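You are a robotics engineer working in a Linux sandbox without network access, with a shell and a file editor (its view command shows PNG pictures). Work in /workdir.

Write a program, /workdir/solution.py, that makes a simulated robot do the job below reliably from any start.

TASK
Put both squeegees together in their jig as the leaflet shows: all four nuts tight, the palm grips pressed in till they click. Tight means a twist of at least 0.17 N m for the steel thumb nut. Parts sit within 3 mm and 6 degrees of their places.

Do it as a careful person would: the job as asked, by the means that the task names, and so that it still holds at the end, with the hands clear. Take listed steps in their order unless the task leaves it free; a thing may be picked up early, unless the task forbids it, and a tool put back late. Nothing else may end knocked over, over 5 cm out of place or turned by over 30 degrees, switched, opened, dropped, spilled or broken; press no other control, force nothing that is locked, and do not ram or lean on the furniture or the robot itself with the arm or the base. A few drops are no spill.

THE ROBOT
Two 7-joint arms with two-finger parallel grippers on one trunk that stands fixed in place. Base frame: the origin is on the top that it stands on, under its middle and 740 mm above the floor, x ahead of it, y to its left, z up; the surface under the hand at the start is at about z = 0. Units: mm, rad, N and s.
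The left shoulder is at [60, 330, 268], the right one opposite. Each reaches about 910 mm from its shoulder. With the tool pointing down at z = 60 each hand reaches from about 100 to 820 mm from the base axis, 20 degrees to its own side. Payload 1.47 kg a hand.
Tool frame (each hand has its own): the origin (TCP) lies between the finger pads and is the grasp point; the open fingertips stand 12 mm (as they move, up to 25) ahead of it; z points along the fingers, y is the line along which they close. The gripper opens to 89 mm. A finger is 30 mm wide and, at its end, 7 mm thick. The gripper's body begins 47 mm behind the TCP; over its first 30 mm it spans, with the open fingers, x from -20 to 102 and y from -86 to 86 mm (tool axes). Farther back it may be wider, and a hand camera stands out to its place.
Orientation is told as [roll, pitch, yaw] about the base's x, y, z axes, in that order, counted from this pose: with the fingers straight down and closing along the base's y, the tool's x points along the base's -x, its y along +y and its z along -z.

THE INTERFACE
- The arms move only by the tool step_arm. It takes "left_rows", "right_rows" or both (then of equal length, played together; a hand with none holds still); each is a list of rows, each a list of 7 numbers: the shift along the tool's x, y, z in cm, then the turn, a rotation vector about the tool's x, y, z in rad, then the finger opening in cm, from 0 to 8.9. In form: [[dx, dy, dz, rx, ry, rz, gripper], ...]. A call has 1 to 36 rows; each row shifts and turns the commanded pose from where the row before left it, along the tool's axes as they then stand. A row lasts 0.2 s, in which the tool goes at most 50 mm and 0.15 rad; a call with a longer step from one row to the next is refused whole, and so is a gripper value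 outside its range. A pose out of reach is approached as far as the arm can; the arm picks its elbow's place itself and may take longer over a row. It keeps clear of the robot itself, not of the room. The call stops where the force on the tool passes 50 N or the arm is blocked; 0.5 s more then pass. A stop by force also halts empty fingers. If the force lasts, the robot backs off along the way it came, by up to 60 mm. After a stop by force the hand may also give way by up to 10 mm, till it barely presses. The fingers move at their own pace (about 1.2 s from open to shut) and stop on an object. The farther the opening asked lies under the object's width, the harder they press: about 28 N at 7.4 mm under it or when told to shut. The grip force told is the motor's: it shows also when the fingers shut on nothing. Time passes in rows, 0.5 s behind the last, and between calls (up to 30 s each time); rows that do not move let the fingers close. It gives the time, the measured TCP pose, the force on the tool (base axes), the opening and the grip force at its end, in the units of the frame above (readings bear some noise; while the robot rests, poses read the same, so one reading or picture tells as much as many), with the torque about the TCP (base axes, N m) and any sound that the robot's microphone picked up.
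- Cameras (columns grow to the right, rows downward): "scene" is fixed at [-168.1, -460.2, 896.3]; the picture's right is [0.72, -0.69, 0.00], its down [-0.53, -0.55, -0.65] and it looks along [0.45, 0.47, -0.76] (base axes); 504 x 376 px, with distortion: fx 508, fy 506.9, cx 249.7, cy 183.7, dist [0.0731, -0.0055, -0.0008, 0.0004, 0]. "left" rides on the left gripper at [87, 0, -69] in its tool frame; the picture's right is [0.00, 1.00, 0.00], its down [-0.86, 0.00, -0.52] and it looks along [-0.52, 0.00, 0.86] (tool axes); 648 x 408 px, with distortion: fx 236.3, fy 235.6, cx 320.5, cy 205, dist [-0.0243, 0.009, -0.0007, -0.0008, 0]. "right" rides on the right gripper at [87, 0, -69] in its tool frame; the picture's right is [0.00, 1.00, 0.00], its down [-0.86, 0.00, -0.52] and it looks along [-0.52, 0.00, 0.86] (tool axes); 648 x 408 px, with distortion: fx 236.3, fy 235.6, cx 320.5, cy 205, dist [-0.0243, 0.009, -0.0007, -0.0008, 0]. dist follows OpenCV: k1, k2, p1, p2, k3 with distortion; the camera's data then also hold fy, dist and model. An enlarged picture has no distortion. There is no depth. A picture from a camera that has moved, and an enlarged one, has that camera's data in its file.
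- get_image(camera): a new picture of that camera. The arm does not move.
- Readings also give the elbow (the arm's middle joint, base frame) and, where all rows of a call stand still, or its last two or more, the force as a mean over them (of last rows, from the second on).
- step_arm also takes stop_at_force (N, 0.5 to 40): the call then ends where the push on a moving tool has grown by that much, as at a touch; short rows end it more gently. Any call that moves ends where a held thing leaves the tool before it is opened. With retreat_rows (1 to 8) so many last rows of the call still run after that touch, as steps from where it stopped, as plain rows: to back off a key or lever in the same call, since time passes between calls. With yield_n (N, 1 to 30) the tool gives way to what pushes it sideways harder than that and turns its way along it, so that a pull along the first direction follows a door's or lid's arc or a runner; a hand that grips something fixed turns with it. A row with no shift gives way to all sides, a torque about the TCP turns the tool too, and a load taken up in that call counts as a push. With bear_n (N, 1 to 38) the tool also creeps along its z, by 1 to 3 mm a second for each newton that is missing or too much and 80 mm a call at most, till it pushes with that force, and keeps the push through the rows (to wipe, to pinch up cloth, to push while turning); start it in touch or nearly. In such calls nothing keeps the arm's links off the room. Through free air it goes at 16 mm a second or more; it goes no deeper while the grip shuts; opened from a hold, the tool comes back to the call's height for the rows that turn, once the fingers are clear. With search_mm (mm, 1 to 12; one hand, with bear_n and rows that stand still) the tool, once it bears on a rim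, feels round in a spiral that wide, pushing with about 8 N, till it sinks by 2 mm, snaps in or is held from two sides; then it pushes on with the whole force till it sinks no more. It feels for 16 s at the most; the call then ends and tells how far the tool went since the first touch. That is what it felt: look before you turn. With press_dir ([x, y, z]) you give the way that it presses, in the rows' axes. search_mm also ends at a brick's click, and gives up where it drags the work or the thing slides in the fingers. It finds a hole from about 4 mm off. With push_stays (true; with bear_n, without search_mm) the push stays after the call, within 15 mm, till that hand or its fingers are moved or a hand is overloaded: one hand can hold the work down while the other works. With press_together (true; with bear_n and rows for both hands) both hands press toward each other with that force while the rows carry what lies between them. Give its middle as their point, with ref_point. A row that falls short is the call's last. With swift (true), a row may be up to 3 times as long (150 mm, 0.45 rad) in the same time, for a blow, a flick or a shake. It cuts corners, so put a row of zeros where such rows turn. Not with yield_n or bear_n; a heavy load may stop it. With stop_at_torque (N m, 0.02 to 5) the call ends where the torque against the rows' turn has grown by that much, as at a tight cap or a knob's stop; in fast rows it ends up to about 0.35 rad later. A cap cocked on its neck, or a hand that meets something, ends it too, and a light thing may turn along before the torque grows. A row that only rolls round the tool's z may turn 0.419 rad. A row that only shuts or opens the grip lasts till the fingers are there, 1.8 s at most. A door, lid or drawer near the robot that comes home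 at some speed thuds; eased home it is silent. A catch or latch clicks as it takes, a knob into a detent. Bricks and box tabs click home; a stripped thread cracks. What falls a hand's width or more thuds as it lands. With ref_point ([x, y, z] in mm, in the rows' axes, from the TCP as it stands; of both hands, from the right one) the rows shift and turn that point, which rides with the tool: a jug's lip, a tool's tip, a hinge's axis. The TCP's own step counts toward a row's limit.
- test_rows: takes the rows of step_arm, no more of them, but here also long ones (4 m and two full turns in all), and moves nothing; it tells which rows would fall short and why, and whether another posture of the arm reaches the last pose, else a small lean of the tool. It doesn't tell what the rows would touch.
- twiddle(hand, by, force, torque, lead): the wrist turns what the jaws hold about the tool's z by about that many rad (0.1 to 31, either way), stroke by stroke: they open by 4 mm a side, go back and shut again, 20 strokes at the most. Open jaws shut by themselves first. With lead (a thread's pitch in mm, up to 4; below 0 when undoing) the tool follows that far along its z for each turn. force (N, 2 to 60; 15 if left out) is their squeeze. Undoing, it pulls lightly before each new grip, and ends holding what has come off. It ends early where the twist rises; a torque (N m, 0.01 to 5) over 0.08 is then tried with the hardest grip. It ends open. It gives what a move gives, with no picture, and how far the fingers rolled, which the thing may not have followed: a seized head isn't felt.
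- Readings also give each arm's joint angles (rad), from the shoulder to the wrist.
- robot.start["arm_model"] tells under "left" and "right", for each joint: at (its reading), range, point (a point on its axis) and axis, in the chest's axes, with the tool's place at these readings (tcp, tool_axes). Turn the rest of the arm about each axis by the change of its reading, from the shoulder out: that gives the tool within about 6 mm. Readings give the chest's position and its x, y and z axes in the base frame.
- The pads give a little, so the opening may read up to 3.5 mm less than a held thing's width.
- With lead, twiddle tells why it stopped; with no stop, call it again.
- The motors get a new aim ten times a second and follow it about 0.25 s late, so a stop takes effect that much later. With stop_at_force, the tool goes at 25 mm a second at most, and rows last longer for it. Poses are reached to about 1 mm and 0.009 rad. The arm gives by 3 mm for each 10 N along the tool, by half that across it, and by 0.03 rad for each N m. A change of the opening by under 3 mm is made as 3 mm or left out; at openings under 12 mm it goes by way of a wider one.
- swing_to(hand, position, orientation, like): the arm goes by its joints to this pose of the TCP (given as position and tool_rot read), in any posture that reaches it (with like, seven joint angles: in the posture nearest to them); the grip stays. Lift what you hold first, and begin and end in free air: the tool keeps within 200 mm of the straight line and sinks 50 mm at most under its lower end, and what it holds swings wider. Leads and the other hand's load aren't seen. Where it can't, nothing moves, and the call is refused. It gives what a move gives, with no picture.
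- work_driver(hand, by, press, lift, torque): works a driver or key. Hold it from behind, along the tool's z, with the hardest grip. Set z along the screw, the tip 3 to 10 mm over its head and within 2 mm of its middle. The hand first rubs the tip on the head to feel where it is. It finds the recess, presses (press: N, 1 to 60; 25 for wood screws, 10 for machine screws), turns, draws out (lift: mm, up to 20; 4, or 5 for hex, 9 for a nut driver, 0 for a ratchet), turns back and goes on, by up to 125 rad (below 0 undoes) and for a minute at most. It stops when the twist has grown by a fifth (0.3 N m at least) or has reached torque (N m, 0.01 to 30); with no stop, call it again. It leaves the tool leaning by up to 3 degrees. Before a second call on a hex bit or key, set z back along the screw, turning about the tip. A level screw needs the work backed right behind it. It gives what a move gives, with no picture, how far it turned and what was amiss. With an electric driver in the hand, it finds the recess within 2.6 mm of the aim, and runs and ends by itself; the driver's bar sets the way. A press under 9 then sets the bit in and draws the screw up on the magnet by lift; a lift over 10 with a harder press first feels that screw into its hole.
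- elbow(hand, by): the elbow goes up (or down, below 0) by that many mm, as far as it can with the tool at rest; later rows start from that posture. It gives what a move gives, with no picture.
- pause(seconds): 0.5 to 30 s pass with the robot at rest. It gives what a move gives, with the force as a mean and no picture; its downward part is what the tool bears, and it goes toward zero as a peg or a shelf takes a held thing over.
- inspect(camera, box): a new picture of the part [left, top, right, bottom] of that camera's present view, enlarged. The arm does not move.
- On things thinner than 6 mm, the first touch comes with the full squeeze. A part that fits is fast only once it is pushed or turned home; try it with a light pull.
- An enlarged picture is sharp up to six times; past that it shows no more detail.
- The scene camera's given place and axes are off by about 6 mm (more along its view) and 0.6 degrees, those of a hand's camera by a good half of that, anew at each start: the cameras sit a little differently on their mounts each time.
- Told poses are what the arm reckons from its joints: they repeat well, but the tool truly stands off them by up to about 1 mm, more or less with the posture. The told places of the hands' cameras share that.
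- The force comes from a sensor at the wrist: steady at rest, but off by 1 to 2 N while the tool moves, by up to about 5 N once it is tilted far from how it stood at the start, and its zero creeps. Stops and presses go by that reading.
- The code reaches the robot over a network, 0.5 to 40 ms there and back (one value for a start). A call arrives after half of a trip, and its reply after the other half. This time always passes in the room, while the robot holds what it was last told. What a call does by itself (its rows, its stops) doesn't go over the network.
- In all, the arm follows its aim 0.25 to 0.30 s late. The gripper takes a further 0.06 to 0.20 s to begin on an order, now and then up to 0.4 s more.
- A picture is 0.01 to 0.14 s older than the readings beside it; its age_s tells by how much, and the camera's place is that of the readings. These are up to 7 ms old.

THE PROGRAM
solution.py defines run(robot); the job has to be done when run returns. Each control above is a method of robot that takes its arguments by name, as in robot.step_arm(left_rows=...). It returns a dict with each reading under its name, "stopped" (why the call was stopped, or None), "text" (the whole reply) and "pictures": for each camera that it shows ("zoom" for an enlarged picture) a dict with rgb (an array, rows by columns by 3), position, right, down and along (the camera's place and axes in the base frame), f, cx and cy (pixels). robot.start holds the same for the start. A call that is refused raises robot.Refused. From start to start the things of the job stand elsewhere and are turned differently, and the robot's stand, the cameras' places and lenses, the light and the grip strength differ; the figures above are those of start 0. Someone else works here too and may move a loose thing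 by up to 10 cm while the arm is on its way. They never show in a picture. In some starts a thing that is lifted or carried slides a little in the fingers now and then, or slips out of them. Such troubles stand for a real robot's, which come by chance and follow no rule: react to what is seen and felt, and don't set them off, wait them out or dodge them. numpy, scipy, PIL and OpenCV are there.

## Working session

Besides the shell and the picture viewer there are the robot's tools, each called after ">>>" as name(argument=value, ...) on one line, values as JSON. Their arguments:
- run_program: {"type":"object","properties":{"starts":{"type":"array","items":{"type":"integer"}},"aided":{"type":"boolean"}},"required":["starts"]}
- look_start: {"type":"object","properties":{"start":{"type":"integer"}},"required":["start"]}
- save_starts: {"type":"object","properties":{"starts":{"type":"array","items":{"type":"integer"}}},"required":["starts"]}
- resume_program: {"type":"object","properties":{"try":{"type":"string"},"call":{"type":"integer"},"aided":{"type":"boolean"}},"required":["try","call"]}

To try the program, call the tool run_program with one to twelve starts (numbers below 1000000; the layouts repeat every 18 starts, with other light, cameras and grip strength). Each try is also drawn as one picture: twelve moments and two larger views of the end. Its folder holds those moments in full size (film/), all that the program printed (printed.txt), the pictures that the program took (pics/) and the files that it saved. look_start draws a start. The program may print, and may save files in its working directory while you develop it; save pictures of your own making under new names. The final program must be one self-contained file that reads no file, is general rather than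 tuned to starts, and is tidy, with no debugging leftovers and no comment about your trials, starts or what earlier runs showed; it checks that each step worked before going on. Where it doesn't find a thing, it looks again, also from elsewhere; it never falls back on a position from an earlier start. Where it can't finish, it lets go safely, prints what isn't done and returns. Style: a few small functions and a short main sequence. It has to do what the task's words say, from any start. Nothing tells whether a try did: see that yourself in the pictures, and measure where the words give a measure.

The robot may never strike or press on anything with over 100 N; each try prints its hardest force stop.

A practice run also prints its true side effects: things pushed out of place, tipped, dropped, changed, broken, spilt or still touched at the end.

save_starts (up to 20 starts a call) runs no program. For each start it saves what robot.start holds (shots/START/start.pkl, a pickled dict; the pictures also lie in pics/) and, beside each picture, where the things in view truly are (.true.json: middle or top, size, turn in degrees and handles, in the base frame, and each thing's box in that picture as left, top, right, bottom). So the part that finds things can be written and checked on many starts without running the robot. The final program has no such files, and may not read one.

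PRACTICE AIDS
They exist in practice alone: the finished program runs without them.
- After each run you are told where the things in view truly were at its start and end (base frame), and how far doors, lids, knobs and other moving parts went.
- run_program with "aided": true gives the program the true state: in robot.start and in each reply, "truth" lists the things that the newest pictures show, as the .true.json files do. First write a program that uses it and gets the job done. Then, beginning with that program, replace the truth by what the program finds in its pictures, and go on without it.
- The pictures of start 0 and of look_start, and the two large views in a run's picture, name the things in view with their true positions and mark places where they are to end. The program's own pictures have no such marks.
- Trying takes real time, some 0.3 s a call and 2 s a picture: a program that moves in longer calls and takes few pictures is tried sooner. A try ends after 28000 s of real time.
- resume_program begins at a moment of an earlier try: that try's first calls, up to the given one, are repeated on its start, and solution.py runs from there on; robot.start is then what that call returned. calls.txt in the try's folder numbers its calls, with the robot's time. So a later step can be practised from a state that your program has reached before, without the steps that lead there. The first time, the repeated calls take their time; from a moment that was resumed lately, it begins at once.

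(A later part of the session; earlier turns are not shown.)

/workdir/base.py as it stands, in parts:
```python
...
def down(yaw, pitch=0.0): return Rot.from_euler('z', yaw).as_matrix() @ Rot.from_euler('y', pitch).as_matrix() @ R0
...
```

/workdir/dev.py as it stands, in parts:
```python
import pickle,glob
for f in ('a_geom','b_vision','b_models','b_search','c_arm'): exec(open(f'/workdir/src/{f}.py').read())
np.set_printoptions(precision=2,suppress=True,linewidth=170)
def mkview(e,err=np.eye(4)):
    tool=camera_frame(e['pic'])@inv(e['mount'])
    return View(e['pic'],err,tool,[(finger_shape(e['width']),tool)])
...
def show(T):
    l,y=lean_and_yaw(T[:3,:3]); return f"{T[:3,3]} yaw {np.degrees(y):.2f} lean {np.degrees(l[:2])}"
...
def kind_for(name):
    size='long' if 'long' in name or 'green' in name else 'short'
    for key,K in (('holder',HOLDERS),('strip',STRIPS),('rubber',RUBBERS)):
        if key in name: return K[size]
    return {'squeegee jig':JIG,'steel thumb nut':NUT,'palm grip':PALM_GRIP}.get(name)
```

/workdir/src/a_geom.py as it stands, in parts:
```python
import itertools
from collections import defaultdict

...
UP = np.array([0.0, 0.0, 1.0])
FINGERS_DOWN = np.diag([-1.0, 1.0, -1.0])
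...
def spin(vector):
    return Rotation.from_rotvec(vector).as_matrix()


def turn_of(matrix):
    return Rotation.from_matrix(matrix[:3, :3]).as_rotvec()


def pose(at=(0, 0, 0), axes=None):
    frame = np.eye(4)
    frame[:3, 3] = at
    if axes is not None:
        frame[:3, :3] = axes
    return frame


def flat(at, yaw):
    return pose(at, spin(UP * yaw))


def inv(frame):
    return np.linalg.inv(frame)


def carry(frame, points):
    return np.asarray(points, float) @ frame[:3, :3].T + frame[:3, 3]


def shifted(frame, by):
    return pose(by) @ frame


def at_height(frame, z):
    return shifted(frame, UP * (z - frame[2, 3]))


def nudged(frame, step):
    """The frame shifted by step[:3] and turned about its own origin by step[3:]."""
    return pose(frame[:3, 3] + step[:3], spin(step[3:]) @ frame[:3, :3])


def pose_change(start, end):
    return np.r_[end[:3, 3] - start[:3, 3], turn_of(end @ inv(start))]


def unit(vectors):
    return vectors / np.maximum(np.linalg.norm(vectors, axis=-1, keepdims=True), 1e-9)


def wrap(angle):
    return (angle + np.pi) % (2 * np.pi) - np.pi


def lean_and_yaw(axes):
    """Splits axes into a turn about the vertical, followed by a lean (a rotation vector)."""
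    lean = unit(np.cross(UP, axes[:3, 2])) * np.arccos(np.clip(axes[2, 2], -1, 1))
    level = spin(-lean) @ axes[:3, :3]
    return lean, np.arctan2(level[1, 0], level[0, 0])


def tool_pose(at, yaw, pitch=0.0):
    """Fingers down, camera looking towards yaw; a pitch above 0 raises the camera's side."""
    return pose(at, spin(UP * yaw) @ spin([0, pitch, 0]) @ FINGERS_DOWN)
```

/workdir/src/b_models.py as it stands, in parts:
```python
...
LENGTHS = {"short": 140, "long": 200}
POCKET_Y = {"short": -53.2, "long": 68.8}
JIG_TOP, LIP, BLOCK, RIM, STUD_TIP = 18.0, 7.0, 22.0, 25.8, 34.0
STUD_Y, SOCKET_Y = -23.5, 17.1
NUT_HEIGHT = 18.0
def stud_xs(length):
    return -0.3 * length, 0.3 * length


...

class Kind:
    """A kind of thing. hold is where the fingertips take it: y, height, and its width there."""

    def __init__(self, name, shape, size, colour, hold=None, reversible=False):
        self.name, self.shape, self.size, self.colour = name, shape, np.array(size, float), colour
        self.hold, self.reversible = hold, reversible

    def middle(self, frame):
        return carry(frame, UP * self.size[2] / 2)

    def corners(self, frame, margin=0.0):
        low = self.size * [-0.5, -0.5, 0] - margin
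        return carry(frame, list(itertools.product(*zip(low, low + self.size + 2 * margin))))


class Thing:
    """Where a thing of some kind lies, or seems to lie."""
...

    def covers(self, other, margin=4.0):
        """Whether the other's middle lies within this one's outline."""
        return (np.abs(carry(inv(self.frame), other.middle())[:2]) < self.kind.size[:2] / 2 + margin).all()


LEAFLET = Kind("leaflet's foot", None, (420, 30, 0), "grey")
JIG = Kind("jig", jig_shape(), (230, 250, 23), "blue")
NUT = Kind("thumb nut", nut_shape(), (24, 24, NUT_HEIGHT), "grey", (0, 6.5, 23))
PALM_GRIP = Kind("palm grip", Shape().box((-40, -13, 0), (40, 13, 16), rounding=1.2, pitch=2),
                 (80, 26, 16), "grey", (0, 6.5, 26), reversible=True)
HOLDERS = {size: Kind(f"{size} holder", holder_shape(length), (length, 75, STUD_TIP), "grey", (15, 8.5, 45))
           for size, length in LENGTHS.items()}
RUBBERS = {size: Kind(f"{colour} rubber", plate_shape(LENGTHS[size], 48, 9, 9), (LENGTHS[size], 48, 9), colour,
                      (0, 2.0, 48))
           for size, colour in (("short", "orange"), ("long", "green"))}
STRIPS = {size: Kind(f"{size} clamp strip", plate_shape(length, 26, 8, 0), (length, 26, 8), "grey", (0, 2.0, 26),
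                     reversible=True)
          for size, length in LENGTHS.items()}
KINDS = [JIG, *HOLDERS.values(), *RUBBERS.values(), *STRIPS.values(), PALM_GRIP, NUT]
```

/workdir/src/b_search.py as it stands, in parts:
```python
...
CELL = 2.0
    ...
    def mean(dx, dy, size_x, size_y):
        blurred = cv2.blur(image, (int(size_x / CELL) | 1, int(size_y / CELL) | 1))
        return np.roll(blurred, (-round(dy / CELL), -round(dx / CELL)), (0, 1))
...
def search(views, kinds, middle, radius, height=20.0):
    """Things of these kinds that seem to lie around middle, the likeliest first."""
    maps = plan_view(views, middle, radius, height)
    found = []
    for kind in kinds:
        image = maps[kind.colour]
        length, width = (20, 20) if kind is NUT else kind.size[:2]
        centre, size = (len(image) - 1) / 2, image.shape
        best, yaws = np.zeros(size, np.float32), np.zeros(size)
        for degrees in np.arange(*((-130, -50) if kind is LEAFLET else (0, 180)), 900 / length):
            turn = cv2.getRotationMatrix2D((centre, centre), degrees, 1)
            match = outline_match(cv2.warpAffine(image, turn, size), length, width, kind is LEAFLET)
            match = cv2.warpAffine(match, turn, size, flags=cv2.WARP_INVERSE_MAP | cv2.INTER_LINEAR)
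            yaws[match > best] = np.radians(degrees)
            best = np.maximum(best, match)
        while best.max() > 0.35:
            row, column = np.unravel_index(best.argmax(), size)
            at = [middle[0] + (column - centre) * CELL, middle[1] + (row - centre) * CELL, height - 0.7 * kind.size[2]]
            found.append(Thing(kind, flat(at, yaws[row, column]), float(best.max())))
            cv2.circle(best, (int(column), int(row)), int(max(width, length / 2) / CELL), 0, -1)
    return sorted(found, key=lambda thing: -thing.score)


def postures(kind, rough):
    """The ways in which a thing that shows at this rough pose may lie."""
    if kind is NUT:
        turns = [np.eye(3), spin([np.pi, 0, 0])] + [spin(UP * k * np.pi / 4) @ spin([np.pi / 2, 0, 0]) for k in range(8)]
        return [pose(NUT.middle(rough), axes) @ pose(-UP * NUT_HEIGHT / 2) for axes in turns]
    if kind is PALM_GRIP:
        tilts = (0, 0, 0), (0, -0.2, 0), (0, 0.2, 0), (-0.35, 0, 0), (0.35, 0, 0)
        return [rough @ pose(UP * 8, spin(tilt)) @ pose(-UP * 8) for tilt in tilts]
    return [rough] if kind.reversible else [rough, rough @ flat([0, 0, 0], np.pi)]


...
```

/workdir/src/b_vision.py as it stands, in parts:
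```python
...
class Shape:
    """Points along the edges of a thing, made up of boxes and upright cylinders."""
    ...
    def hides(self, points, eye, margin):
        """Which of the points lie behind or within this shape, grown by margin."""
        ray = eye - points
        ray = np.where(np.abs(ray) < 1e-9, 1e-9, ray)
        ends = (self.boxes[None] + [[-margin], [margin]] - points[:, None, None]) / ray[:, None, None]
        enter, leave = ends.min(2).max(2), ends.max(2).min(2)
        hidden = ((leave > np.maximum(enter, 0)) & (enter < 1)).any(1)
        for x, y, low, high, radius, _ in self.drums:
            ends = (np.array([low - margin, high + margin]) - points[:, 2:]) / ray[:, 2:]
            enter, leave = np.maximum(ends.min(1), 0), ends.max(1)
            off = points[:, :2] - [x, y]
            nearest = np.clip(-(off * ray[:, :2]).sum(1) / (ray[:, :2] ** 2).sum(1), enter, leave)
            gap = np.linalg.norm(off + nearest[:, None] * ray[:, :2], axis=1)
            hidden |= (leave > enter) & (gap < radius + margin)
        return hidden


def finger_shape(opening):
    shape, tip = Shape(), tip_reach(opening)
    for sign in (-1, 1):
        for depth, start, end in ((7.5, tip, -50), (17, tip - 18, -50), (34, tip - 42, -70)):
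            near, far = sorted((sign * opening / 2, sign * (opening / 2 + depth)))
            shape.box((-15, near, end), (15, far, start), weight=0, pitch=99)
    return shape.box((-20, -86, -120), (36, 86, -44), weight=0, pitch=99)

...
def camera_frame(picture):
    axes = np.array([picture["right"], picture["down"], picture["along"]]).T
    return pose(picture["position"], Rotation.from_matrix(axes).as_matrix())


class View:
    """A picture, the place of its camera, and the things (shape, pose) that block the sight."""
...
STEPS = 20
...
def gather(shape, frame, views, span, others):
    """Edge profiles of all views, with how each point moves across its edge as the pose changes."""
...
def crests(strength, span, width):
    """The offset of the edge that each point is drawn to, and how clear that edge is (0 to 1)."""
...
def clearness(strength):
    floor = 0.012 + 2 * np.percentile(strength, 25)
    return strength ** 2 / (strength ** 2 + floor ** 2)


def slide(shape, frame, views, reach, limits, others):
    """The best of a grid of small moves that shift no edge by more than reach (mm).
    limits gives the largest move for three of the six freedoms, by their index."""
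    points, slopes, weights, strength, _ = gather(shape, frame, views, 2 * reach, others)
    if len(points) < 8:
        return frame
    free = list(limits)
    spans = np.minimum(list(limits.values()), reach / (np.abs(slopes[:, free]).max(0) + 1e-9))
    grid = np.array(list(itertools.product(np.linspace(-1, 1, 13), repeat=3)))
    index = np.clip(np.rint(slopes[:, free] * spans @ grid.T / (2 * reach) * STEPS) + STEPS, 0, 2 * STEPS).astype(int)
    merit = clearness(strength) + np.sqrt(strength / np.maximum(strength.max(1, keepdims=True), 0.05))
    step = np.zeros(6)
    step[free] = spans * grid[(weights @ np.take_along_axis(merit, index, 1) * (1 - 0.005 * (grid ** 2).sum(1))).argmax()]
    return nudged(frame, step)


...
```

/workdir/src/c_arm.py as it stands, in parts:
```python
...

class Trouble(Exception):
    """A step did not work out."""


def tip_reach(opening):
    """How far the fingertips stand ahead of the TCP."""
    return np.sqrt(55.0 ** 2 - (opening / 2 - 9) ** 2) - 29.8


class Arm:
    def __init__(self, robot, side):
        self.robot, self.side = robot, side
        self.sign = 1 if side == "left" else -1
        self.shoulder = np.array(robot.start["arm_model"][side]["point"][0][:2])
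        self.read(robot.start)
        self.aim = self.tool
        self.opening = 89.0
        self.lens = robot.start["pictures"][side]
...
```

>>> run_program(starts=[12])

```text
start 12: the program ran to its end; ended at 41 s after 44 calls; force stops 0; side effects: none; picture: runs/014_start12/film.png
truly, at the start (base frame, mm): squeegee jig middle [320.0, 330.0, 12.0], turned -90.0 degrees; long squeegee holder middle [513.0, 731.0, 24.0], turned 130.0 degrees; green squeegee rubber middle [339.0, 35.0, 20.0], turned -90.0 degrees; long clamp strip middle [264.0, 625.0, 19.0], turned -90.0 degrees; short squeegee holder middle [451.0, -49.0, 25.0], turned 116.0 degrees; orange squeegee rubber middle [339.0, 625.0, 20.0], turned -90.0 degrees; short clamp strip middle [264.0, 35.0, 19.0], turned -90.0 degrees; steel thumb nut middle [99.0, 689.0, 9.0], turned 23.0 degrees; steel thumb nut middle [24.0, 731.0, 9.0], turned 110.0 degrees; palm grip middle [71.0, 540.0, 8.0], turned 77.0 degrees; steel thumb nut middle [200.0, -10.0, 17.0], turned -90.0 degrees; steel thumb nut middle [113.0, -104.0, 9.0], turned 90.0 degrees; palm grip middle [202.0, 80.0, 16.0], turned -90.0 degrees; squeegees parts board middle [330.0, 35.0, 8.0], turned -90.0 degrees; leaflet middle [610.0, 323.0, 133.0], turned -89.0 degrees; squeegees parts board middle [330.0, 625.0, 8.0], turned -90.0 degrees
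truly, at the end (base frame, mm): squeegee jig middle [320.0, 330.0, 12.0], turned -90.0 degrees; long squeegee holder middle [513.0, 731.0, 24.0], turned 130.0 degrees; green squeegee rubber middle [339.0, 35.0, 20.0], turned -90.0 degrees; long clamp strip middle [264.0, 625.0, 19.0], turned -90.0 degrees; short squeegee holder middle [451.0, -49.0, 25.0], turned 116.0 degrees; orange squeegee rubber middle [339.0, 625.0, 20.0], turned -90.0 degrees; short clamp strip middle [264.0, 35.0, 19.0], turned -90.0 degrees; steel thumb nut middle [99.0, 689.0, 9.0], turned 23.0 degrees; steel thumb nut middle [24.0, 731.0, 9.0], turned 110.0 degrees; palm grip middle [71.0, 540.0, 8.0], turned 77.0 degrees; steel thumb nut middle [200.0, -10.0, 17.0], turned -90.0 degrees; steel thumb nut middle [113.0, -104.0, 9.0], turned 90.0 degrees; palm grip middle [202.0, 80.0, 16.0], turned -90.0 degrees; squeegees parts board middle [330.0, 625.0, 8.0], turned -90.0 degrees; leaflet middle [610.0, 323.0, 133.0], turned -89.0 degrees; squeegees parts board middle [330.0, 35.0, 8.0], turned -90.0 degrees
 0.969, -1.62] 20.6
250 [248.6 329.8 110.1] [-159.2, 315.9, 468.9] [-0.047, -1.009, 0.072, 3.124, 0.068, 1.028, -1.616] 22.9
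243 [243.4 330.1 109.8] [-170.0, 315.9, 456.1] [-0.049, -1.063, 0.063, 3.145, 0.066, 1.056, -1.623] 25.2
234 [234.3 329.6 110.3] [-180.8, 292.0, 437.9] [-0.119, -1.136, 0.176, 3.159, 0.175, 1.121, -1.684] 27.5
224 [229.7 330.  110.1] [-182.2, 238.3, 414.9] [-0.283, -1.215, 0.401, 3.159, 0.401, 1.201, -1.862] 29.3
210 [229.9 329.9 110.4] [-182.2, 238.3, 414.9] [-0.283, -1.215, 0.403, 3.159, 0.401, 1.201, -1.862] 31.0
elbow [-182.2, 238.3, 414.9] [-0.283, -1.215, 0.403, 3.159, 0.401, 1.201, -1.862]
    234 left hand would fall short: row 2 (row 2: the arm would meet the robot's body; short by 56.0 mm and 0.0 rad; another posture of the arm reaches the last pose)
    220 left hand would fall short: row 1, 2 (row 1: the arm would meet the robot's body; short by 10.0 mm and 0.0 rad; another posture of the arm reaches the last pose)
elbow [-182.2, 238.3, 414.9] [-0.283, -1.215, 0.403, 3.159, 0.401, 1.201, -1.862]
    234 left hand would fall short: row 2 (row 2: the arm would meet the robot's body; short by 56.0 mm and 0.0 rad; another posture of the arm reaches the last pose)
    220 left hand would fall short: row 1, 2 (row 1: the arm would meet the robot's body; short by 10.0 mm and 0.0 rad; another posture of the arm reaches the last pose)
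elbow [-182.2, 238.3, 414.9] [-0.283, -1.215, 0.403, 3.159, 0.401, 1.201, -1.862]
    234 left hand would fall short: row 2 (row 2: the arm would meet the robot's body; short by 56.0 mm and 0.0 rad; another posture of the arm reaches the last pose)
    220 left hand would fall short: row 1, 2 (row 1: the arm would meet the robot's body; short by 10.0 mm and 0.0 rad; another posture of the arm reaches the last pose)
[243.2 371.8 109.8] [-0.656, -1.117, 0.557, 3.103, 0.553, 1.15, -0.635]
   [27] twiddle {'hand': 'left', 'by': 5, 'lead': 1.0, 'torque': 0.25} | fingers rolled: 0.0 / strokes: 0 / stopped: the jaws are shut, and hold nothing
1]
right_mean force: [0.31, -0.2, 0.19]
right_wrist_torque: [0.06, 0.04, 0.0]
right_width: 88.9
right_grasp_force: 0.2
right_joint angles: [-0.312, -0.681, -0.51, 2.253, -0.311, 1.503, -0.7]
right_elbow: [-88.8, -308.9, 525.0]
chest position: [0.1, 0.2, 268.1]
chest axes: [[1.0, 0.0, 0.0], [0.0, 1.0, 0.0], [0.0, 0.0, 1.0]]
fingers rolled: 0.0
strokes: 0
stopped: the jaws are shut, and hold nothing
[243.2 371.8 109.7] [-0.656, -1.117, 0.557, 3.103, 0.555, 1.15, -0.635]
```

```bash
cd /workdir && head -13 runs/014_start12/printed.txt | cut -c1-260
```

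```text
left [250, 330, 50] 1.57 3 every row is in reach
left [243, 330, 50] 1.57 3 every row is in reach
left [234, 330, 50] 1.57 3 every row is in reach
left [220, 330, 50] 1.57 3 left hand would fall short: row 4 (row 4: the arm would meet the robot's body; short by 47.0 mm and 0.0 rad; no clear posture reaches the last pose from here; it does with the tool turned by [-0.262, 0.0, 0.0] rad about the base a
left [200, 330, 50] 1.57 3 left hand would fall short: row 3, 4 (row 3: the arm would meet the robot's body; short by 31.0 mm and 0.087 rad; no clear posture reaches the last pose from here; it does with the tool turned by [0.0, 0.524, 0.0] rad about the ba
left [234, 330, 50] -1.57 3 every row is in reach
left [243, 372, 72] 3.14 3 every row is in reach
right [234, 330, 50] 1.57 8 every row is in reach
right [234, 330, 50] -1.57 8 every row is in reach
right [243, 372, 72] -1.57 8 right hand would fall short: row 8 (row 8: the arm is stretched; short by 8.0 mm and 0.017 rad; no clear posture reaches the last pose from here; it does with the tool turned by [0.262, 0.0, 0.0] rad about the base axes)
right [243, 288, 72] -1.57 8 every row is in reach
260 [261.  329.9 110. ] [-139.9, 314.9, 488.1] [-0.052, -0.916, 0.075, 3.091, 0.07, 0.969, -1.62] 20.6
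250 [248.6 329.8 110.1] [-159.2, 315.9, 468.9] [-0.047, -1.009, 0.072, 3.124, 0.068, 1.028, -1.616] 22.9
```

```bash
cd /workdir && grep -h -E "search_mm|twiddle" runs/0{08,09,10,11,12}*/printed.txt | cut -c1-420; grep -h -A1 -B2 "searched" runs/0{10,11}*/printed.txt | cut -c1-170; timeout 500 python ti.py 0 x | grep -E "^(2|15) " | cut -c1-150
```

```text
   [107] step_arm {'bear_n': 10, 'search_mm': 4} | the left tool went since the first touch: [-1.8, 0.7, -14.4] / stopped in row 5 (left hand): it sank and bears again, or is held from two sides; the commanded pose is now the measured one
   [149] step_arm {'bear_n': 10, 'search_mm': 4} | the right tool went since the first touch: [-1.5, -1.7, -14.3] / stopped in row 5 (right hand): it sank and bears again, or is held from two sides; the commanded pose is now the measured one
   [188] twiddle {'hand': 'right', 'by': 31, 'lead': 1.0, 'torque': 0.25} | fingers rolled: 19.024 / strokes: 7
   twiddled right tcp [293.6 -63.   77.3] aimoff [ 0.51 -1.4  -3.1 ] w 35.5 F [-0.3  0.3  0.6] T [-0.06 -0.03 -0.01]
   [189] twiddle {'hand': 'right', 'by': 31, 'lead': 1.0, 'torque': 0.25} | fingers rolled: 15.882 / strokes: 6
   twiddled right tcp [293.8 -62.2  74. ] aimoff [ 0.71 -0.6  -6.4 ] w 35.5 F [0.  0.2 0.5] T [-0.04  0.01  0.  ]
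   [190] twiddle {'hand': 'right', 'by': 31, 'lead': 1.0, 'torque': 0.25} | fingers rolled: 2.321 / strokes: 3 / stopped: the twist at the wrist rose to the torque asked for
   twiddled right tcp [294.5 -62.7  73.4] aimoff [ 1.41 -1.1  -7.  ] w 36.0 F [-0.1  0.4  1. ] T [-0.07  0.01  0.  ]
   [23] step_arm {'bear_n': 10, 'search_mm': 3} | the right tool went since the first touch: [-0.2, -1.6, 0.5] / stopped in row 5 (right hand): it sank and bears again, or is held from two sides; the commanded pose is now the measured one
   [78] twiddle {'hand': 'right', 'by': 3, 'lead': 1.0, 'torque': 0.28} | fingers rolled: 0.367 / strokes: 2 / stopped: the twist at the wrist rose to the torque asked for
  short of seat [ 0.17 -0.23 27.75]
   [107] step_arm {'bear_n': 10, 'search_mm': 4} | the left tool went since the first touch: [-1.8, 0.7, -14.4] / stopped in row 5 (left hand): it sank and bears again, o
   searched left tcp [284.3 -17.7  62.7] aimoff [0. 0. 0.] w 48.0 F [-1.3 -0.3  0.8] T [ 0.03 -0.1   0.02]
  short of seat [-1.63  0.27 13.25]
--
  short of seat [-0.13  0.62 19.48]
   [149] step_arm {'bear_n': 10, 'search_mm': 4} | the right tool went since the first touch: [-1.5, -1.7, -14.3] / stopped in row 5 (right hand): it sank and bears again
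   searched right tcp [293.5 -19.3  65. ] aimoff [0. 0. 0.] w 26.0 F [-0.4 -0.5  1.4] T [ 0.01 -0.04  0.02]
  short of seat [-1.23 -0.88  5.08]
--
  short of seat [0.38 0.05 1.3 ]
   [23] step_arm {'bear_n': 10, 'search_mm': 3} | the right tool went since the first touch: [-0.2, -1.6, 0.5] / stopped in row 5 (right hand): it sank and bears again, o
   searched right tcp [334.9 -20.4  73.4] aimoff [0. 0. 0.] w 26.0 F [-0.4  0.2  2.5] T [-0.09 -0.01  0.01]
  short of seat [ 0.18 -1.05  1.8 ]
2 long holder    n2 sc 0.76 d [-0.5  0.2 -0.5] yaw 0.3 tilt 4.6/5 1.8s short h 0.68 short c 0.51 long cl 0.51 palm gr 0.72 thumb n 0.63
2 long clamp str n2 sc 0.73 d [-0.8  0.  -0.4] yaw 0.0 tilt 1.9/0 0.4s short h 0.44 long ho 0.45 short c 0.65 palm gr 0.70 thumb n 0.50
2 palm grip      n2 sc 0.86 d [-0.8 -0.1  0.5] yaw -0.4 tilt 0.3/0 1.0s short h 0.30 short c 0.48 thumb n 0.62
2 thumb nut      n2 sc 0.88 d [-1.8  0.4  0.3] yaw 0.0 tilt 2.1/0 2.0s palm gr 0.31
2 thumb nut      n2 sc 0.85 d [-1.2 -0.   0.9] yaw 178.1 tilt 89.4/90 2.1s palm gr 0.48
2 jig            n2 sc 0.67 d [-0.7  0.  -1.6] yaw -0.0 tilt 0.3/0 1.9s
2 short holder   n2 sc 0.73 d [-1.   0.7 -0.5] yaw 0.5 tilt 0.4/0 1.6s long ho 0.56 short c 0.45 long cl 0.38 palm gr 0.57 thumb n 0.59
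2 short clamp st n2 sc 0.80 d [-0.8  0.3  0.2] yaw -0.1 tilt 2.0/0 0.3s short h 0.38 long ho 0.35 long cl 0.63 palm gr 0.74 thumb n 0.58
2 thumb nut      n2 sc 0.93 d [-0.9  0.3 -0. ] yaw 0.0 tilt 0.8/0 1.7s palm gr 0.33
2 thumb nut      n2 sc 0.87 d [-0.5  1.2 -0.5] yaw -90.0 tilt 91.1/90 1.8s palm gr 0.60
2 palm grip      n2 sc 0.91 d [-0.8  0.2  0.2] yaw -0.0 tilt 0.3/0 0.9s short h 0.40 short c 0.45 thumb n 0.64
15 long holder    n2 sc 0.74 d [-0.4 -1.1  0.2] yaw 0.0 tilt 0.7/0 1.6s short h 0.65 short c 0.46 long cl 0.39 palm gr 0.57 thumb n 0.44
15 long clamp str n2 sc 0.75 d [-0.3 -1.1  0.3] yaw 0.1 tilt 4.7/0 0.4s short h 0.44 long ho 0.46 short c 0.54 palm gr 0.70 thumb n 0.55
15 thumb nut      n2 sc 0.89 d [-0.  -1.5  0.4] yaw 0.0 tilt 0.7/0 1.8s palm gr 0.35
15 thumb nut      n2 sc 0.88 d [-0.3 -1.6  0.8] yaw 0.0 tilt 0.6/0 2.0s palm gr 0.40
15 palm grip      n2 sc 0.90 d [-0.5 -1.4  0.3] yaw -1.4 tilt 19.2/19 0.8s short h 0.33 short c 0.37 thumb n 0.50
15 jig            n2 sc 0.64 d [ 0.2 -0.5 -1.4] yaw -0.2 tilt 0.2/0 1.7s
15 short holder   n2 sc 0.74 d [ 0.2 -0.8 -0. ] yaw 0.2 tilt 0.3/0 1.4s long ho 0.56 short c 0.51 long cl 0.39 palm gr 0.59 thumb n 0.42
15 short clamp st n2 sc 0.78 d [-0.2 -0.5 -0.1] yaw -0.2 tilt 2.7/0 0.3s short h 0.40 long ho 0.36 long cl 0.54 palm gr 0.74 thumb n 0.63
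15 palm grip      n2 sc 0.88 d [-0.1 -1.   0.1] yaw -0.1 tilt 0.2/0 0.8s short h 0.41 short c 0.57 thumb n 0.60
15 thumb nut      n2 sc 0.88 d [-0.5 -0.7 -0. ] yaw 0.0 tilt 1.4/0 1.5s palm gr 0.35
15 thumb nut      n2 sc 0.86 d [-0.7 -0.5  0.8] yaw 178.7 tilt 90.3/90 1.6s palm gr 0.66
```

```bash
cd /workdir && cp -r src src_old1 && python - <<'E'
import re
def sub(path, old, new, count=1):
    s=open(path).read(); assert s.count(old)>=1,(path,old[:60]); open(path,'w').write(s.replace(old,new,count))

# ---- geometry
sub('src/a_geom.py','from collections import defaultdict','from collections import defaultdict, namedtuple')
sub('src/a_geom.py','''def unit(vectors):''','''def path(poses, step, turn):
    """The poses, with so many between them that none is over step (mm) and turn (rad) from the last."""
    found = [poses[0]]
    for here, goal in zip(poses, poses[1:]):
        change = pose_change(here, goal)
        count = max(1, int(np.ceil(max(np.linalg.norm(change[:3]) / step, np.linalg.norm(change[3:]) / turn))))
        found += [nudged(here, change * k / count) for k in range(1, count + 1)]
    return found


def unit(vectors):''')

# ---- vision
sub('src/b_vision.py','''        return hidden

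''','''        return hidden

    def distance(self, points):
        """How far each of the points lies outside of this shape."""
        drums = [[(x - r, y - r, low), (x + r, y + r, high)] for x, y, low, high, r, _ in self.drums]
        low, high = np.array([*self.boxes, *drums]).transpose(1, 0, 2)
        outside = np.maximum(np.maximum(low - points[:, None], points[:, None] - high), 0)
        return np.linalg.norm(outside, axis=2).min(1)

''')
s=open('src/b_vision.py').read()
i=s.index('def slide(')
s=s[:i]+'''def slide(shape, frame, views, reach, moves, others):
    """The best of a grid of mixes of three moves, none of which shifts an edge by more than reach (mm)."""
    points, slopes, weights, strength, _ = gather(shape, frame, views, 2 * reach, others)
    if len(points) < 8:
        return frame
    moves = moves * np.minimum(1, reach / (np.abs(slopes @ moves).max(0) + 1e-9))
    grid = np.array(list(itertools.product(np.linspace(-1, 1, 13), repeat=3)))
    index = np.clip(np.rint(slopes @ moves @ grid.T / (2 * reach) * STEPS) + STEPS, 0, 2 * STEPS).astype(int)
    merit = clearness(strength) + np.sqrt(strength / np.maximum(strength.max(1, keepdims=True), 0.05))
    total = weights @ np.take_along_axis(merit, index, 1) * (1 - 0.005 * (grid ** 2).sum(1))
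    return nudged(frame, moves @ grid[total.argmax()])


def fit(shape, frame, views, reach, play, others=(), axes=np.eye(3)):
    """Fits a shape to the edges in the views, from a pose that is within reach (mm) of the true one.
    play is the doubt about that pose along and about the axes (mm, rad). Returns the pose and the
    share of its edges that were found."""
    prior, moves = frame, np.kron(np.eye(2), axes) * play
    loose = np.array(play) > [1, 1, 1, 0.04, 0.04, 0.04]
    searches = [free for free in ([0, 1, 5], [0, 1, 2], [2, 3, 4]) if loose[free].all()] or [[0, 2, 4]]
    while reach > 1.5:
        for free in searches:
            frame = slide(shape, frame, views, reach, 2 * moves[:, free], others)
        reach /= 2
    stiffness = inv(moves @ moves.T)
    pixel = np.mean([np.linalg.norm(frame[:3, 3] - view.camera[:3, 3]) / view.f for view in views])
    score = 0.0
    for width in (2.0, 1.5, 1.0, 0.7, 0.5, 0.4, 0.3, 0.3):
        width = max(width, 0.8 * pixel)
        points, slopes, weights, strength, _ = gather(shape, frame, views, 2 * width + 1, others)
        if len(points) < 8:
            return frame, 0.0
        offset, clear = crests(strength, 2 * width + 1, width)
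        trust = weights * clear / (1 + (offset / width) ** 2) ** 2 / (4 * width) ** 2
        pull = slopes.T @ (trust * offset) - stiffness @ pose_change(prior, frame)
        frame = nudged(frame, np.linalg.solve((slopes.T * trust) @ slopes + stiffness, pull))
        score = np.average(clear / (1 + (offset / (2 * width)) ** 4), weights=weights)
    return frame, score


def lying_play(height, tilt):
    """The play of a thing that lies somewhere, with this doubt about its height and its tilt."""
    return 30, 30, height, tilt, tilt, 0.2


def calibrate(shape, frame, views):
    """How the camera truly sits on its mount, from several views of one level box.
    Returns that error, the box's pose, and the share of its edges that were found."""
    corners = np.array(list(itertools.product(*shape.boxes[0].T)))
    fits = [fit(shape, frame, [view], 12, lying_play(6, 0.01))[0] for view in views]
    seen = [carry(inv(view.camera) @ found, corners) for view, found in zip(views, fits)]

    def unpack(x):
        return pose(x[:3], spin(x[3:6] / 100)), nudged(frame, np.r_[x[6:9], 0, 0, x[9] / 100])

    def misses(x):
        error, place = unpack(x)
        return np.r_[np.ravel([carry(view.told @ error, points) - carry(place, corners)
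                               for view, points in zip(views, seen)]), 2 * x[3:6], 0.2 * x[:3]]

    error, frame = unpack(least_squares(misses, np.zeros(10), loss="soft_l1").x)
    stiffness = 4 * np.diag(np.array([4, 4, 4, 0.005, 0.005, 0.005, *lying_play(30, 2e-5)]) ** -2)
    for width in (2, 1.5, 1, 0.7, 0.5, 0.4, 0.3, 0.3):
        for view in views:
            view.camera = view.told @ error
        points, slopes, weights, strength, owner = gather(shape, frame, views, 2 * width + 1, ())
        offset, clear = crests(strength, 2 * width + 1, width)
        cameras, across = np.array([view.camera for view in views])[owner], slopes[:, :3]
        moves = across, np.cross(points - cameras[:, :3, 3], across)
        slopes = np.hstack([-np.einsum("ni,nij->nj", move, cameras[:, :3, :3]) for move in moves] + [slopes])
        trust = weights * clear / (1 + (offset / width) ** 2) ** 2
        pull = slopes.T @ (trust * offset) - stiffness @ np.r_[error[:3, 3], turn_of(error), np.zeros(6)]
        step = np.linalg.solve((slopes.T * trust) @ slopes + stiffness, pull)
        error, frame = error @ pose(step[:3], spin(step[3:6])), nudged(frame, step[6:])
    return error, frame, np.average(clear / (1 + (offset / 0.6) ** 4), weights=weights)
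'''
open('src/b_vision.py','w').write(s)

# ---- models
sub('src/b_models.py','''class Kind:''','''def leaflet_shape():
    """The room that the leaning leaflet takes up, with a margin."""
    shape = Shape()
    for z in range(0, 265, 30):
        shape.box((-225, 0.5 * z - 30, z), (225, 190, z + 40), weight=0, pitch=999)
    return shape


class Kind:''')
sub('src/b_models.py','''Kind("leaflet's foot", None,''','''Kind("leaflet", leaflet_shape(),''')
sub('src/b_models.py','"grey", (0, 6.5, 23))','"grey", (0, 8.5, 23))')
sub('src/b_models.py','"grey", (0, 6.5, 26), reversible','"grey", (0, 7.5, 26), reversible')
sub('src/b_models.py','''    def covers(self''','''    def solid(self):
        return self.kind.shape, self.frame

    def covers(self''')

# ---- search
sub('src/b_search.py','''            at = [middle[0] + (column - centre) * CELL, middle[1] + (row - centre) * CELL, height - 0.7 * kind.size[2]]
''','''            at = [*(middle[:2] + (np.array([column, row]) - centre) * CELL), height - min(0.7 * kind.size[2], 13)]
''')
s=open('src/b_search.py').read()
i=s.index('    return [rough] if kind.reversible')
s=s[:i]+'''    count = 4 if kind is JIG else 1 if kind.reversible else 2
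    return [rough @ flat([0, 0, 0], 2 * np.pi * k / count) for k in range(count)]


def levelled(kind, frame):
    """The pose without the tilts that are too slight to be told from pictures. A nut's y is made level."""
    if kind is NUT:
        slant = np.arccos(np.clip(frame[2, 2], -1, 1))
        square = np.round(slant / (np.pi / 2)) * np.pi / 2
        yaw, lean = np.arctan2(frame[1, 2], frame[0, 2]), [0, square if abs(slant - square) < 0.15 else slant, 0]
    else:
        lean, yaw = lean_and_yaw(frame)
        lean = lean @ spin(UP * yaw)
        lean *= np.abs(lean) * kind.size[[1, 0, 2]] / 2 > 1.5
    return pose(kind.middle(frame), spin(UP * yaw) @ spin(lean)) @ pose(-UP * kind.size[2] / 2)


def identify(kind, rough, views, others):
    """The exact pose of a thing near this rough one, and how well it fits the views."""
    tries = [fit(kind.shape, guess, views, 7, lying_play(7, 0.1), others) for guess in postures(kind, rough)]
    tries = sorted(tries, key=lambda found: -found[1])[:3]
    tries = [fit(kind.shape, frame, views, 2, lying_play(4, 0.1), others) for frame, _ in tries]
    frame, score = max(tries, key=lambda found: found[1])
    return Thing(kind, levelled(kind, frame), score)


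def search_near(guess, views, doubt, height=20.0):
    """What the colours show of this kind of thing within doubt (mm) of the guess, the likeliest first."""
    middle = guess.middle()
    found = search(views, [guess.kind], middle, doubt + np.hypot(*guess.kind.size[:2]) / 2 + 20, height)
    return [thing for thing in found if np.linalg.norm(thing.middle()[:2] - middle[:2]) < doubt]


def recognise(guess, views, doubt, others):
    """The thing that two close views show near the guess, by its colour and its edges, or None."""
    found = []
    for height in (20, 12, 30, 42, 54):
        for rough in search_near(guess, views, doubt, height)[:1]:
            if rough.score > 0.5:
                found.append(identify(guess.kind, rough.frame, views, others))
        if any(thing.score > guess.kind.clear + 0.12 for thing in found):
            break
    return max((thing for thing in found if thing.score > guess.kind.clear), key=lambda t: t.score, default=None)
'''
open('src/b_search.py','w').write(s)
sub('src/b_models.py','''    """A kind of thing. hold is where the fingertips take it: y, height, and its width there."""

    def __init__(self, name, shape, size, colour, hold=None, reversible=False):
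        self.name, self.shape, self.size, self.colour = name, shape, np.array(size, float), colour
        self.hold, self.reversible = hold, reversible
''','''    """A kind of thing. hold is where the fingertips take it: y, height, and its width there.
    clear is the least share of its edges that pictures of it have to show."""

    def __init__(self, name, shape, size, colour, hold=None, reversible=False, clear=0.55):
        self.name, self.shape, self.size, self.colour = name, shape, np.array(size, float), colour
        self.hold, self.reversible, self.clear = hold, reversible, clear
''')
sub('src/b_models.py','(230, 250, 23), "blue")','(230, 250, 23), "blue", clear=0.45)')
sub('src/b_models.py','"grey", (0, 8.5, 23))','"grey", (0, 8.5, 23), clear=0.68)')
sub('src/b_models.py','(0, 7.5, 26), reversible=True)','(0, 7.5, 26), reversible=True, clear=0.68)')

# ---- arm
s=open('src/c_arm.py').read()
i=s.index('class Arm:')
s=s[:i]+'''def hand_balls(opening):
    """Balls (x, y, z, radius) that stand for the fingers, the hand, its camera and the wrist."""
    tip, half = tip_reach(opening), opening / 2
    finger = [(x, half + y, tip - z, 0) for x in (-15, -5, 5, 15) for y in (1, 7) for z in (0, 10)]
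    finger += [(0, half + 6, tip - 32, 14), (0, half + 32, -48, 22)]
    hand = [(0, 0, -95, 56), (55, 0, -95, 26), (90, 0, -85, 26), (0, 0, -170, 45), (0, 0, WRIST, 124)]
    return np.array([*finger, *np.multiply(finger, [1, -1, 1, 1]), *hand])


class Arm:
    """One arm. aim is its commanded pose, tool the measured one, load the thing that it holds,
    in the tool's frame."""

    def __init__(self, robot, side):
        self.robot, self.side = robot, side
        self.sign = 1 if side == "left" else -1
        self.shoulder = np.array(robot.start["arm_model"][side]["point"][0][:2])
        self.heard_click = False
        self.read(robot.start)
        self.aim, self.opening, self.load = self.tool, 89.0, None
        self.lens = robot.start["pictures"][side]
        self.told_mount, self.mount_error = inv(self.tool) @ camera_frame(self.lens), np.eye(4)
        self.rest = tool_pose([220, self.sign * 600, 330], np.pi)

    def read(self, reply):
        axes = Rotation.from_euler("xyz", reply[f"{self.side}_tool_rot"]).as_matrix() @ FINGERS_DOWN
        self.tool = pose(reply[f"{self.side}_position"], axes)
        self.width = reply[f"{self.side}_width"]
        self.joints = reply[f"{self.side}_joint angles"]
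        sounds = reply.get("text", "").partition("heard")[2].partition("\\n")[0]
        self.heard_click |= "snap" in sounds or "click" in sounds
        return reply

    def rows(self, poses, step, turn):
        """The rows that lead from the present aim through the poses."""
        poses = path([self.aim, *poses], step, turn)
        steps = [inv(here) @ goal for here, goal in zip(poses, poses[1:])]
        return [np.r_[step[:3, 3] / 10, turn_of(step), self.opening / 10].tolist() for step in steps]

    def still(self, count=1):
        return [[0.0] * 6 + [self.opening / 10]] * count

    def send(self, rows, **options):
        """Plays the rows, and tells why they were stopped, if they were."""
        stopped = self.read(self.robot.step_arm(**{f"{self.side}_rows": rows}, **options))["stopped"]
        if self.load and not self.holds(self.load.kind):
            self.aim = self.tool
            raise Trouble(f"the {self.load.kind.name} slipped out of the fingers")
        return stopped

    def holds(self, kind):
        return abs(self.width - kind.hold[2]) < 4

    def move(self, *poses):
        """Goes through the poses in free air. Once at rest, the reading corrects the known aim."""
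        rows = self.rows(poses, 45, 0.14) + self.still(3)
        for first in range(0, len(rows), 36):
            stopped = self.send(rows[first:first + 36])
            if stopped:
                self.aim = self.tool
                raise Trouble(f"the {self.side} arm was stopped: {stopped}")
        miss = pose_change(poses[-1], self.tool)
        far_off = np.linalg.norm(miss[:3]) > 2 or np.linalg.norm(miss[3:]) > 0.015
        self.aim = nudged(poses[-1], miss * (1 if far_off else np.repeat([0.7, 0.5], 3)))

    def home_in(self, goal):
        """Goes to goal as exactly as the joints allow."""
        for _ in range(4):
            self.move(goal)
            miss = pose_change(goal, self.tool)
            if np.linalg.norm(miss[:2]) < 0.4 and abs(miss[5]) < 0.006:
                return
        if np.linalg.norm(miss[:3]) > 2.5:
            raise Trouble(f"the {self.side} arm falls short of its goal")

    def lower_to(self, height, step=2.0):
        """Goes straight down to this height, or till it touches. Tells whether it touched."""
        goal = at_height(self.aim, height)
        rows = self.rows([goal], max(step, (self.aim[2, 3] - height) / 32), 1)
        touched = bool(self.send(rows + self.still(2), stop_at_force=5))
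        self.aim = at_height(goal, self.tool[2, 3]) if touched else goal
        return touched

    def rise(self):
        if self.aim[2, 3] < TRAVEL_HEIGHT - 3:
            self.move(raised(self.aim))

    def press(self, force, seconds, **options):
        """Bears straight down. Returns the robot's report of how that ended."""
        stopped = self.send(self.still(int(seconds * 5)), bear_n=force, press_dir=(-self.aim[2, :3]).tolist(), **options)
        self.aim = pose(self.tool[:3, 3], self.aim[:3, :3])
        return stopped or ""

    def twist(self, by, torque):
        """Screws on what stands between the fingers. Returns the robot's report of why it stopped."""
        stopped = self.read(self.robot.twiddle(hand=self.side, by=by, lead=1.0, torque=torque))["stopped"]
        self.aim, self.opening = self.tool, self.width
        return stopped or ""

    def grip(self, opening):
        if opening != self.opening:
            self.opening = float(opening)
            self.send(self.still())

    def let_go(self):
        width, self.load = self.load.kind.hold[2], None
        self.grip(width + 7)

    def bearing(self, point):
        x, y = point[:2] - self.shoulder
        return np.arctan2(y, x)

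    def outward(self, tool):
        """The yaw at which the camera is on the far side of the hand, when it stands at this pose."""
        return self.bearing(carry(tool, [0, 0, -150])) + np.pi

    def wrist_turn(self, tool):
        """About the angle of the last joint at this pose."""
        return wrap(lean_and_yaw(tool[:3, :3] @ FINGERS_DOWN)[1] - self.outward(tool))

    def effort(self, tool):
        """How awkward this pose is for the arm: infinite where it is surely out of reach."""
        radius = np.linalg.norm(carry(tool, [0, 0, WRIST])[:2] - self.shoulder)
        return ((radius - 410) / 210) ** 4 + (self.wrist_turn(tool) / 2) ** 2 if 165 < radius < 725 else np.inf

    def routes(self, start, goal):
        """Ways from start to goal that skirt the arm's own base and keep the wrist in its range:
        first straight ones, then some that stay near the robot."""
        joint, turn = self.sign * self.joints[6], self.wrist_turn(goal)
        turns = [turn] + [turn - np.sign(turn) * 2 * np.pi] * int(abs(turn) > 2.4)
        leans = [lean_and_yaw(frame[:3, :3] @ FINGERS_DOWN)[0] for frame in (start, goal)]
        radii = [np.linalg.norm(frame[:2, 3] - self.shoulder) for frame in (start, goal)]
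        for farthest, turn in itertools.product((np.inf, 340), turns):
            yaws = self.outward(start) + joint + wrap(self.wrist_turn(start) - joint), self.outward(goal) + turn
            count = int(max(np.linalg.norm(goal[:3, 3] - start[:3, 3]) / 130, abs(yaws[1] - yaws[0]) / 0.8)) + 1
            poses = []
            for share in np.arange(1, count) / count:
                mix = lambda a, b: a + (b - a) * share
                at = np.minimum(mix(start[:3, 3], goal[:3, 3]), [farthest, np.inf, np.inf])
                out = at[:2] - self.shoulder
                at[:2] = self.shoulder + unit(out) * max(np.linalg.norm(out), min(260, mix(*radii) + 60))
                poses.append(pose(at, spin(mix(*leans)) @ spin(UP * mix(*yaws)) @ FINGERS_DOWN))
            yield [start, *poses, goal]

    def reaches(self, poses):
        try:
            reply = self.robot.test_rows(**{f"{self.side}_rows": self.rows(poses, 1000, 1.5)})
        except self.robot.Refused:
            return False
        return "fall short" not in reply["text"]

    def balls(self):
        """Balls that stand for the hand and what it holds, in the tool's frame."""
        if not self.load:
            return hand_balls(self.width)
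        return np.vstack([hand_balls(self.width), np.c_[self.load.corners(), np.zeros(8)]])

    def stance(self, point, distance, turn, pitch):
        """The pose from which the camera sees the point at this distance, clear of the fingers."""
        tool = tool_pose([0, 0, 0], self.bearing(point) + np.pi + turn, pitch)
        sight = self.told_mount[:3, 3] + distance * np.array([-np.sin(0.3), 0, np.cos(0.3)])
        return shifted(tool, point - carry(tool, sight))

    def view(self, points=None):
        """An enlarged picture from the hand's camera that takes in these points."""
        whole = np.array(self.lens["rgb"].shape[1::-1])
        middle, share = whole * [0.5, 0.33], 0.33
        if points is not None:
            local = carry(inv(self.tool @ self.told_mount @ self.mount_error), points)
            pixels = local[:, :2] / np.maximum(local[:, 2:], 1) * self.lens["f"] + [self.lens["cx"], self.lens["cy"]]
            low, high = np.clip([pixels.min(0), pixels.max(0)], 0, whole)
            middle, share = (low + high) / 2, max(((high - low) / whole).max() / 2, 1 / 12)
        middle = np.clip(middle, share * whole, (1 - share) * whole)
        box = np.rint([*(middle - share * whole), *(middle + share * whole)]).astype(int).tolist()
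        picture = self.robot.inspect(camera=self.side, box=box)["pictures"]["zoom"]
        tool = camera_frame(picture) @ inv(self.told_mount)
        view = View(picture, self.mount_error, tool, [(finger_shape(self.width), tool)])
        if self.load:
            self.watch_load(view)
            view.screens.append((self.load.kind.shape, tool @ self.load.frame))
        return view

    def watch_load(self, view):
        """Finds in the view how the load sits between the fingers, in which it may have slid."""
        shape, frame, axes = self.load.kind.shape, view.tool @ self.load.frame, view.tool[:3, :3]
        kept = fit(shape, frame, [view], 2, (2, 1.0, 0.5, 0.001, 0.004, 0.004), axes=axes)
        slid = fit(shape, frame, [view], 8, (6, 1.0, 4, 0.001, 0.15, 0.004), axes=axes)
        frame, self.load.score = slid if slid[1] > kept[1] + 0.05 else kept
        self.load.frame = inv(view.tool) @ frame
'''
s=s.replace('''class Trouble(Exception):''','''WRIST = -247.0          # where the wrist bends, along the tool's z
TRAVEL_HEIGHT = 108.0   # of the TCP: the hand and its load pass over all parts


class Trouble(Exception):''').replace('''def hand_balls''','''def raised(tool):
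    return at_height(tool, max(tool[2, 3], TRAVEL_HEIGHT))


def hand_balls''')
open('src/c_arm.py','w').write(s)
E
cat > src/d_cell.py <<'E'


# ---------------------------------------------------------------- the two arms and what they know of the table

def gap(balls, tool, things):
    """The least distance between the balls of a hand at this pose and the things."""
    middles = carry(tool, balls[:, :3])
    return min([(thing.kind.shape.distance(carry(inv(thing.frame), middles)) - balls[:, 3]).min()
                for thing in things], default=np.inf)


class Cell:
    def __init__(self, robot):
        self.arms = [Arm(robot, "left"), Arm(robot, "right")]
        self.busy = None      # the arm that is not at rest
        self.guesses = []     # where loose things seem to lie
        self.leaflet = []
        self.assembly = []    # the jig, then the parts that are in their places
        self.surveys = 0

    def solids(self):
        return [thing.solid() for thing in self.assembly]

    def use(self, arm):
        """Sends the other arm out of the way."""
        if self.busy and self.busy is not arm:
            self.go(self.busy, self.busy.rest)
        self.busy = arm

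    def way(self, arm, goal, then=()):
        """A clear way to goal, from which the poses in 'then' are in reach as well, or None."""
        self.use(arm)
        for way in arm.routes(raised(arm.aim), raised(goal)):
            poses = path([*way, goal, *then], 30, 0.2)[1:]
            if all(gap(arm.balls(), tool, self.leaflet) > 0 for tool in poses) and arm.reaches([*way, goal, *then]):
                return [*way, goal]
        return None

    def visit(self, arm, goal, then=()):
        """Goes to goal if there is a way. Tells whether there was."""
        way = arm.effort(goal) < np.inf and self.way(arm, goal, then)
        if way:
            arm.move(*way)
        return bool(way)

    def go(self, arm, goal):
        if not self.visit(arm, goal):
            raise Trouble(f"the {arm.side} arm finds no clear way")

    def get_ready(self):
        """Looks over the table, and measures how the hands' cameras sit on their mounts."""
        for arm in self.arms:
            arm.move(at_height(arm.aim, 340))
        for arm in self.arms:
            self.go(arm, arm.rest)
        self.survey()
        for arm in self.arms:
            while not self.calibrate(arm):
                if self.surveys > 3:
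                    raise Trouble("no rubber is to be seen")
                self.survey()
        self.survey()

    def survey(self):
        """Looks over the whole table, each time from other places, for where things seem to lie."""
        x, y = ((250, 0), (250, 0), (330, 70), (290, -70))[self.surveys % 4]
        self.surveys += 1
        views = []
        for arm, side, pitch in itertools.product(self.arms, (570, 130), (0, 0.55)):
            if self.visit(arm, tool_pose([x, arm.sign * (side + y), 330], np.pi, pitch)):
                views.append(arm.view())
        middle = np.array([300, 0])
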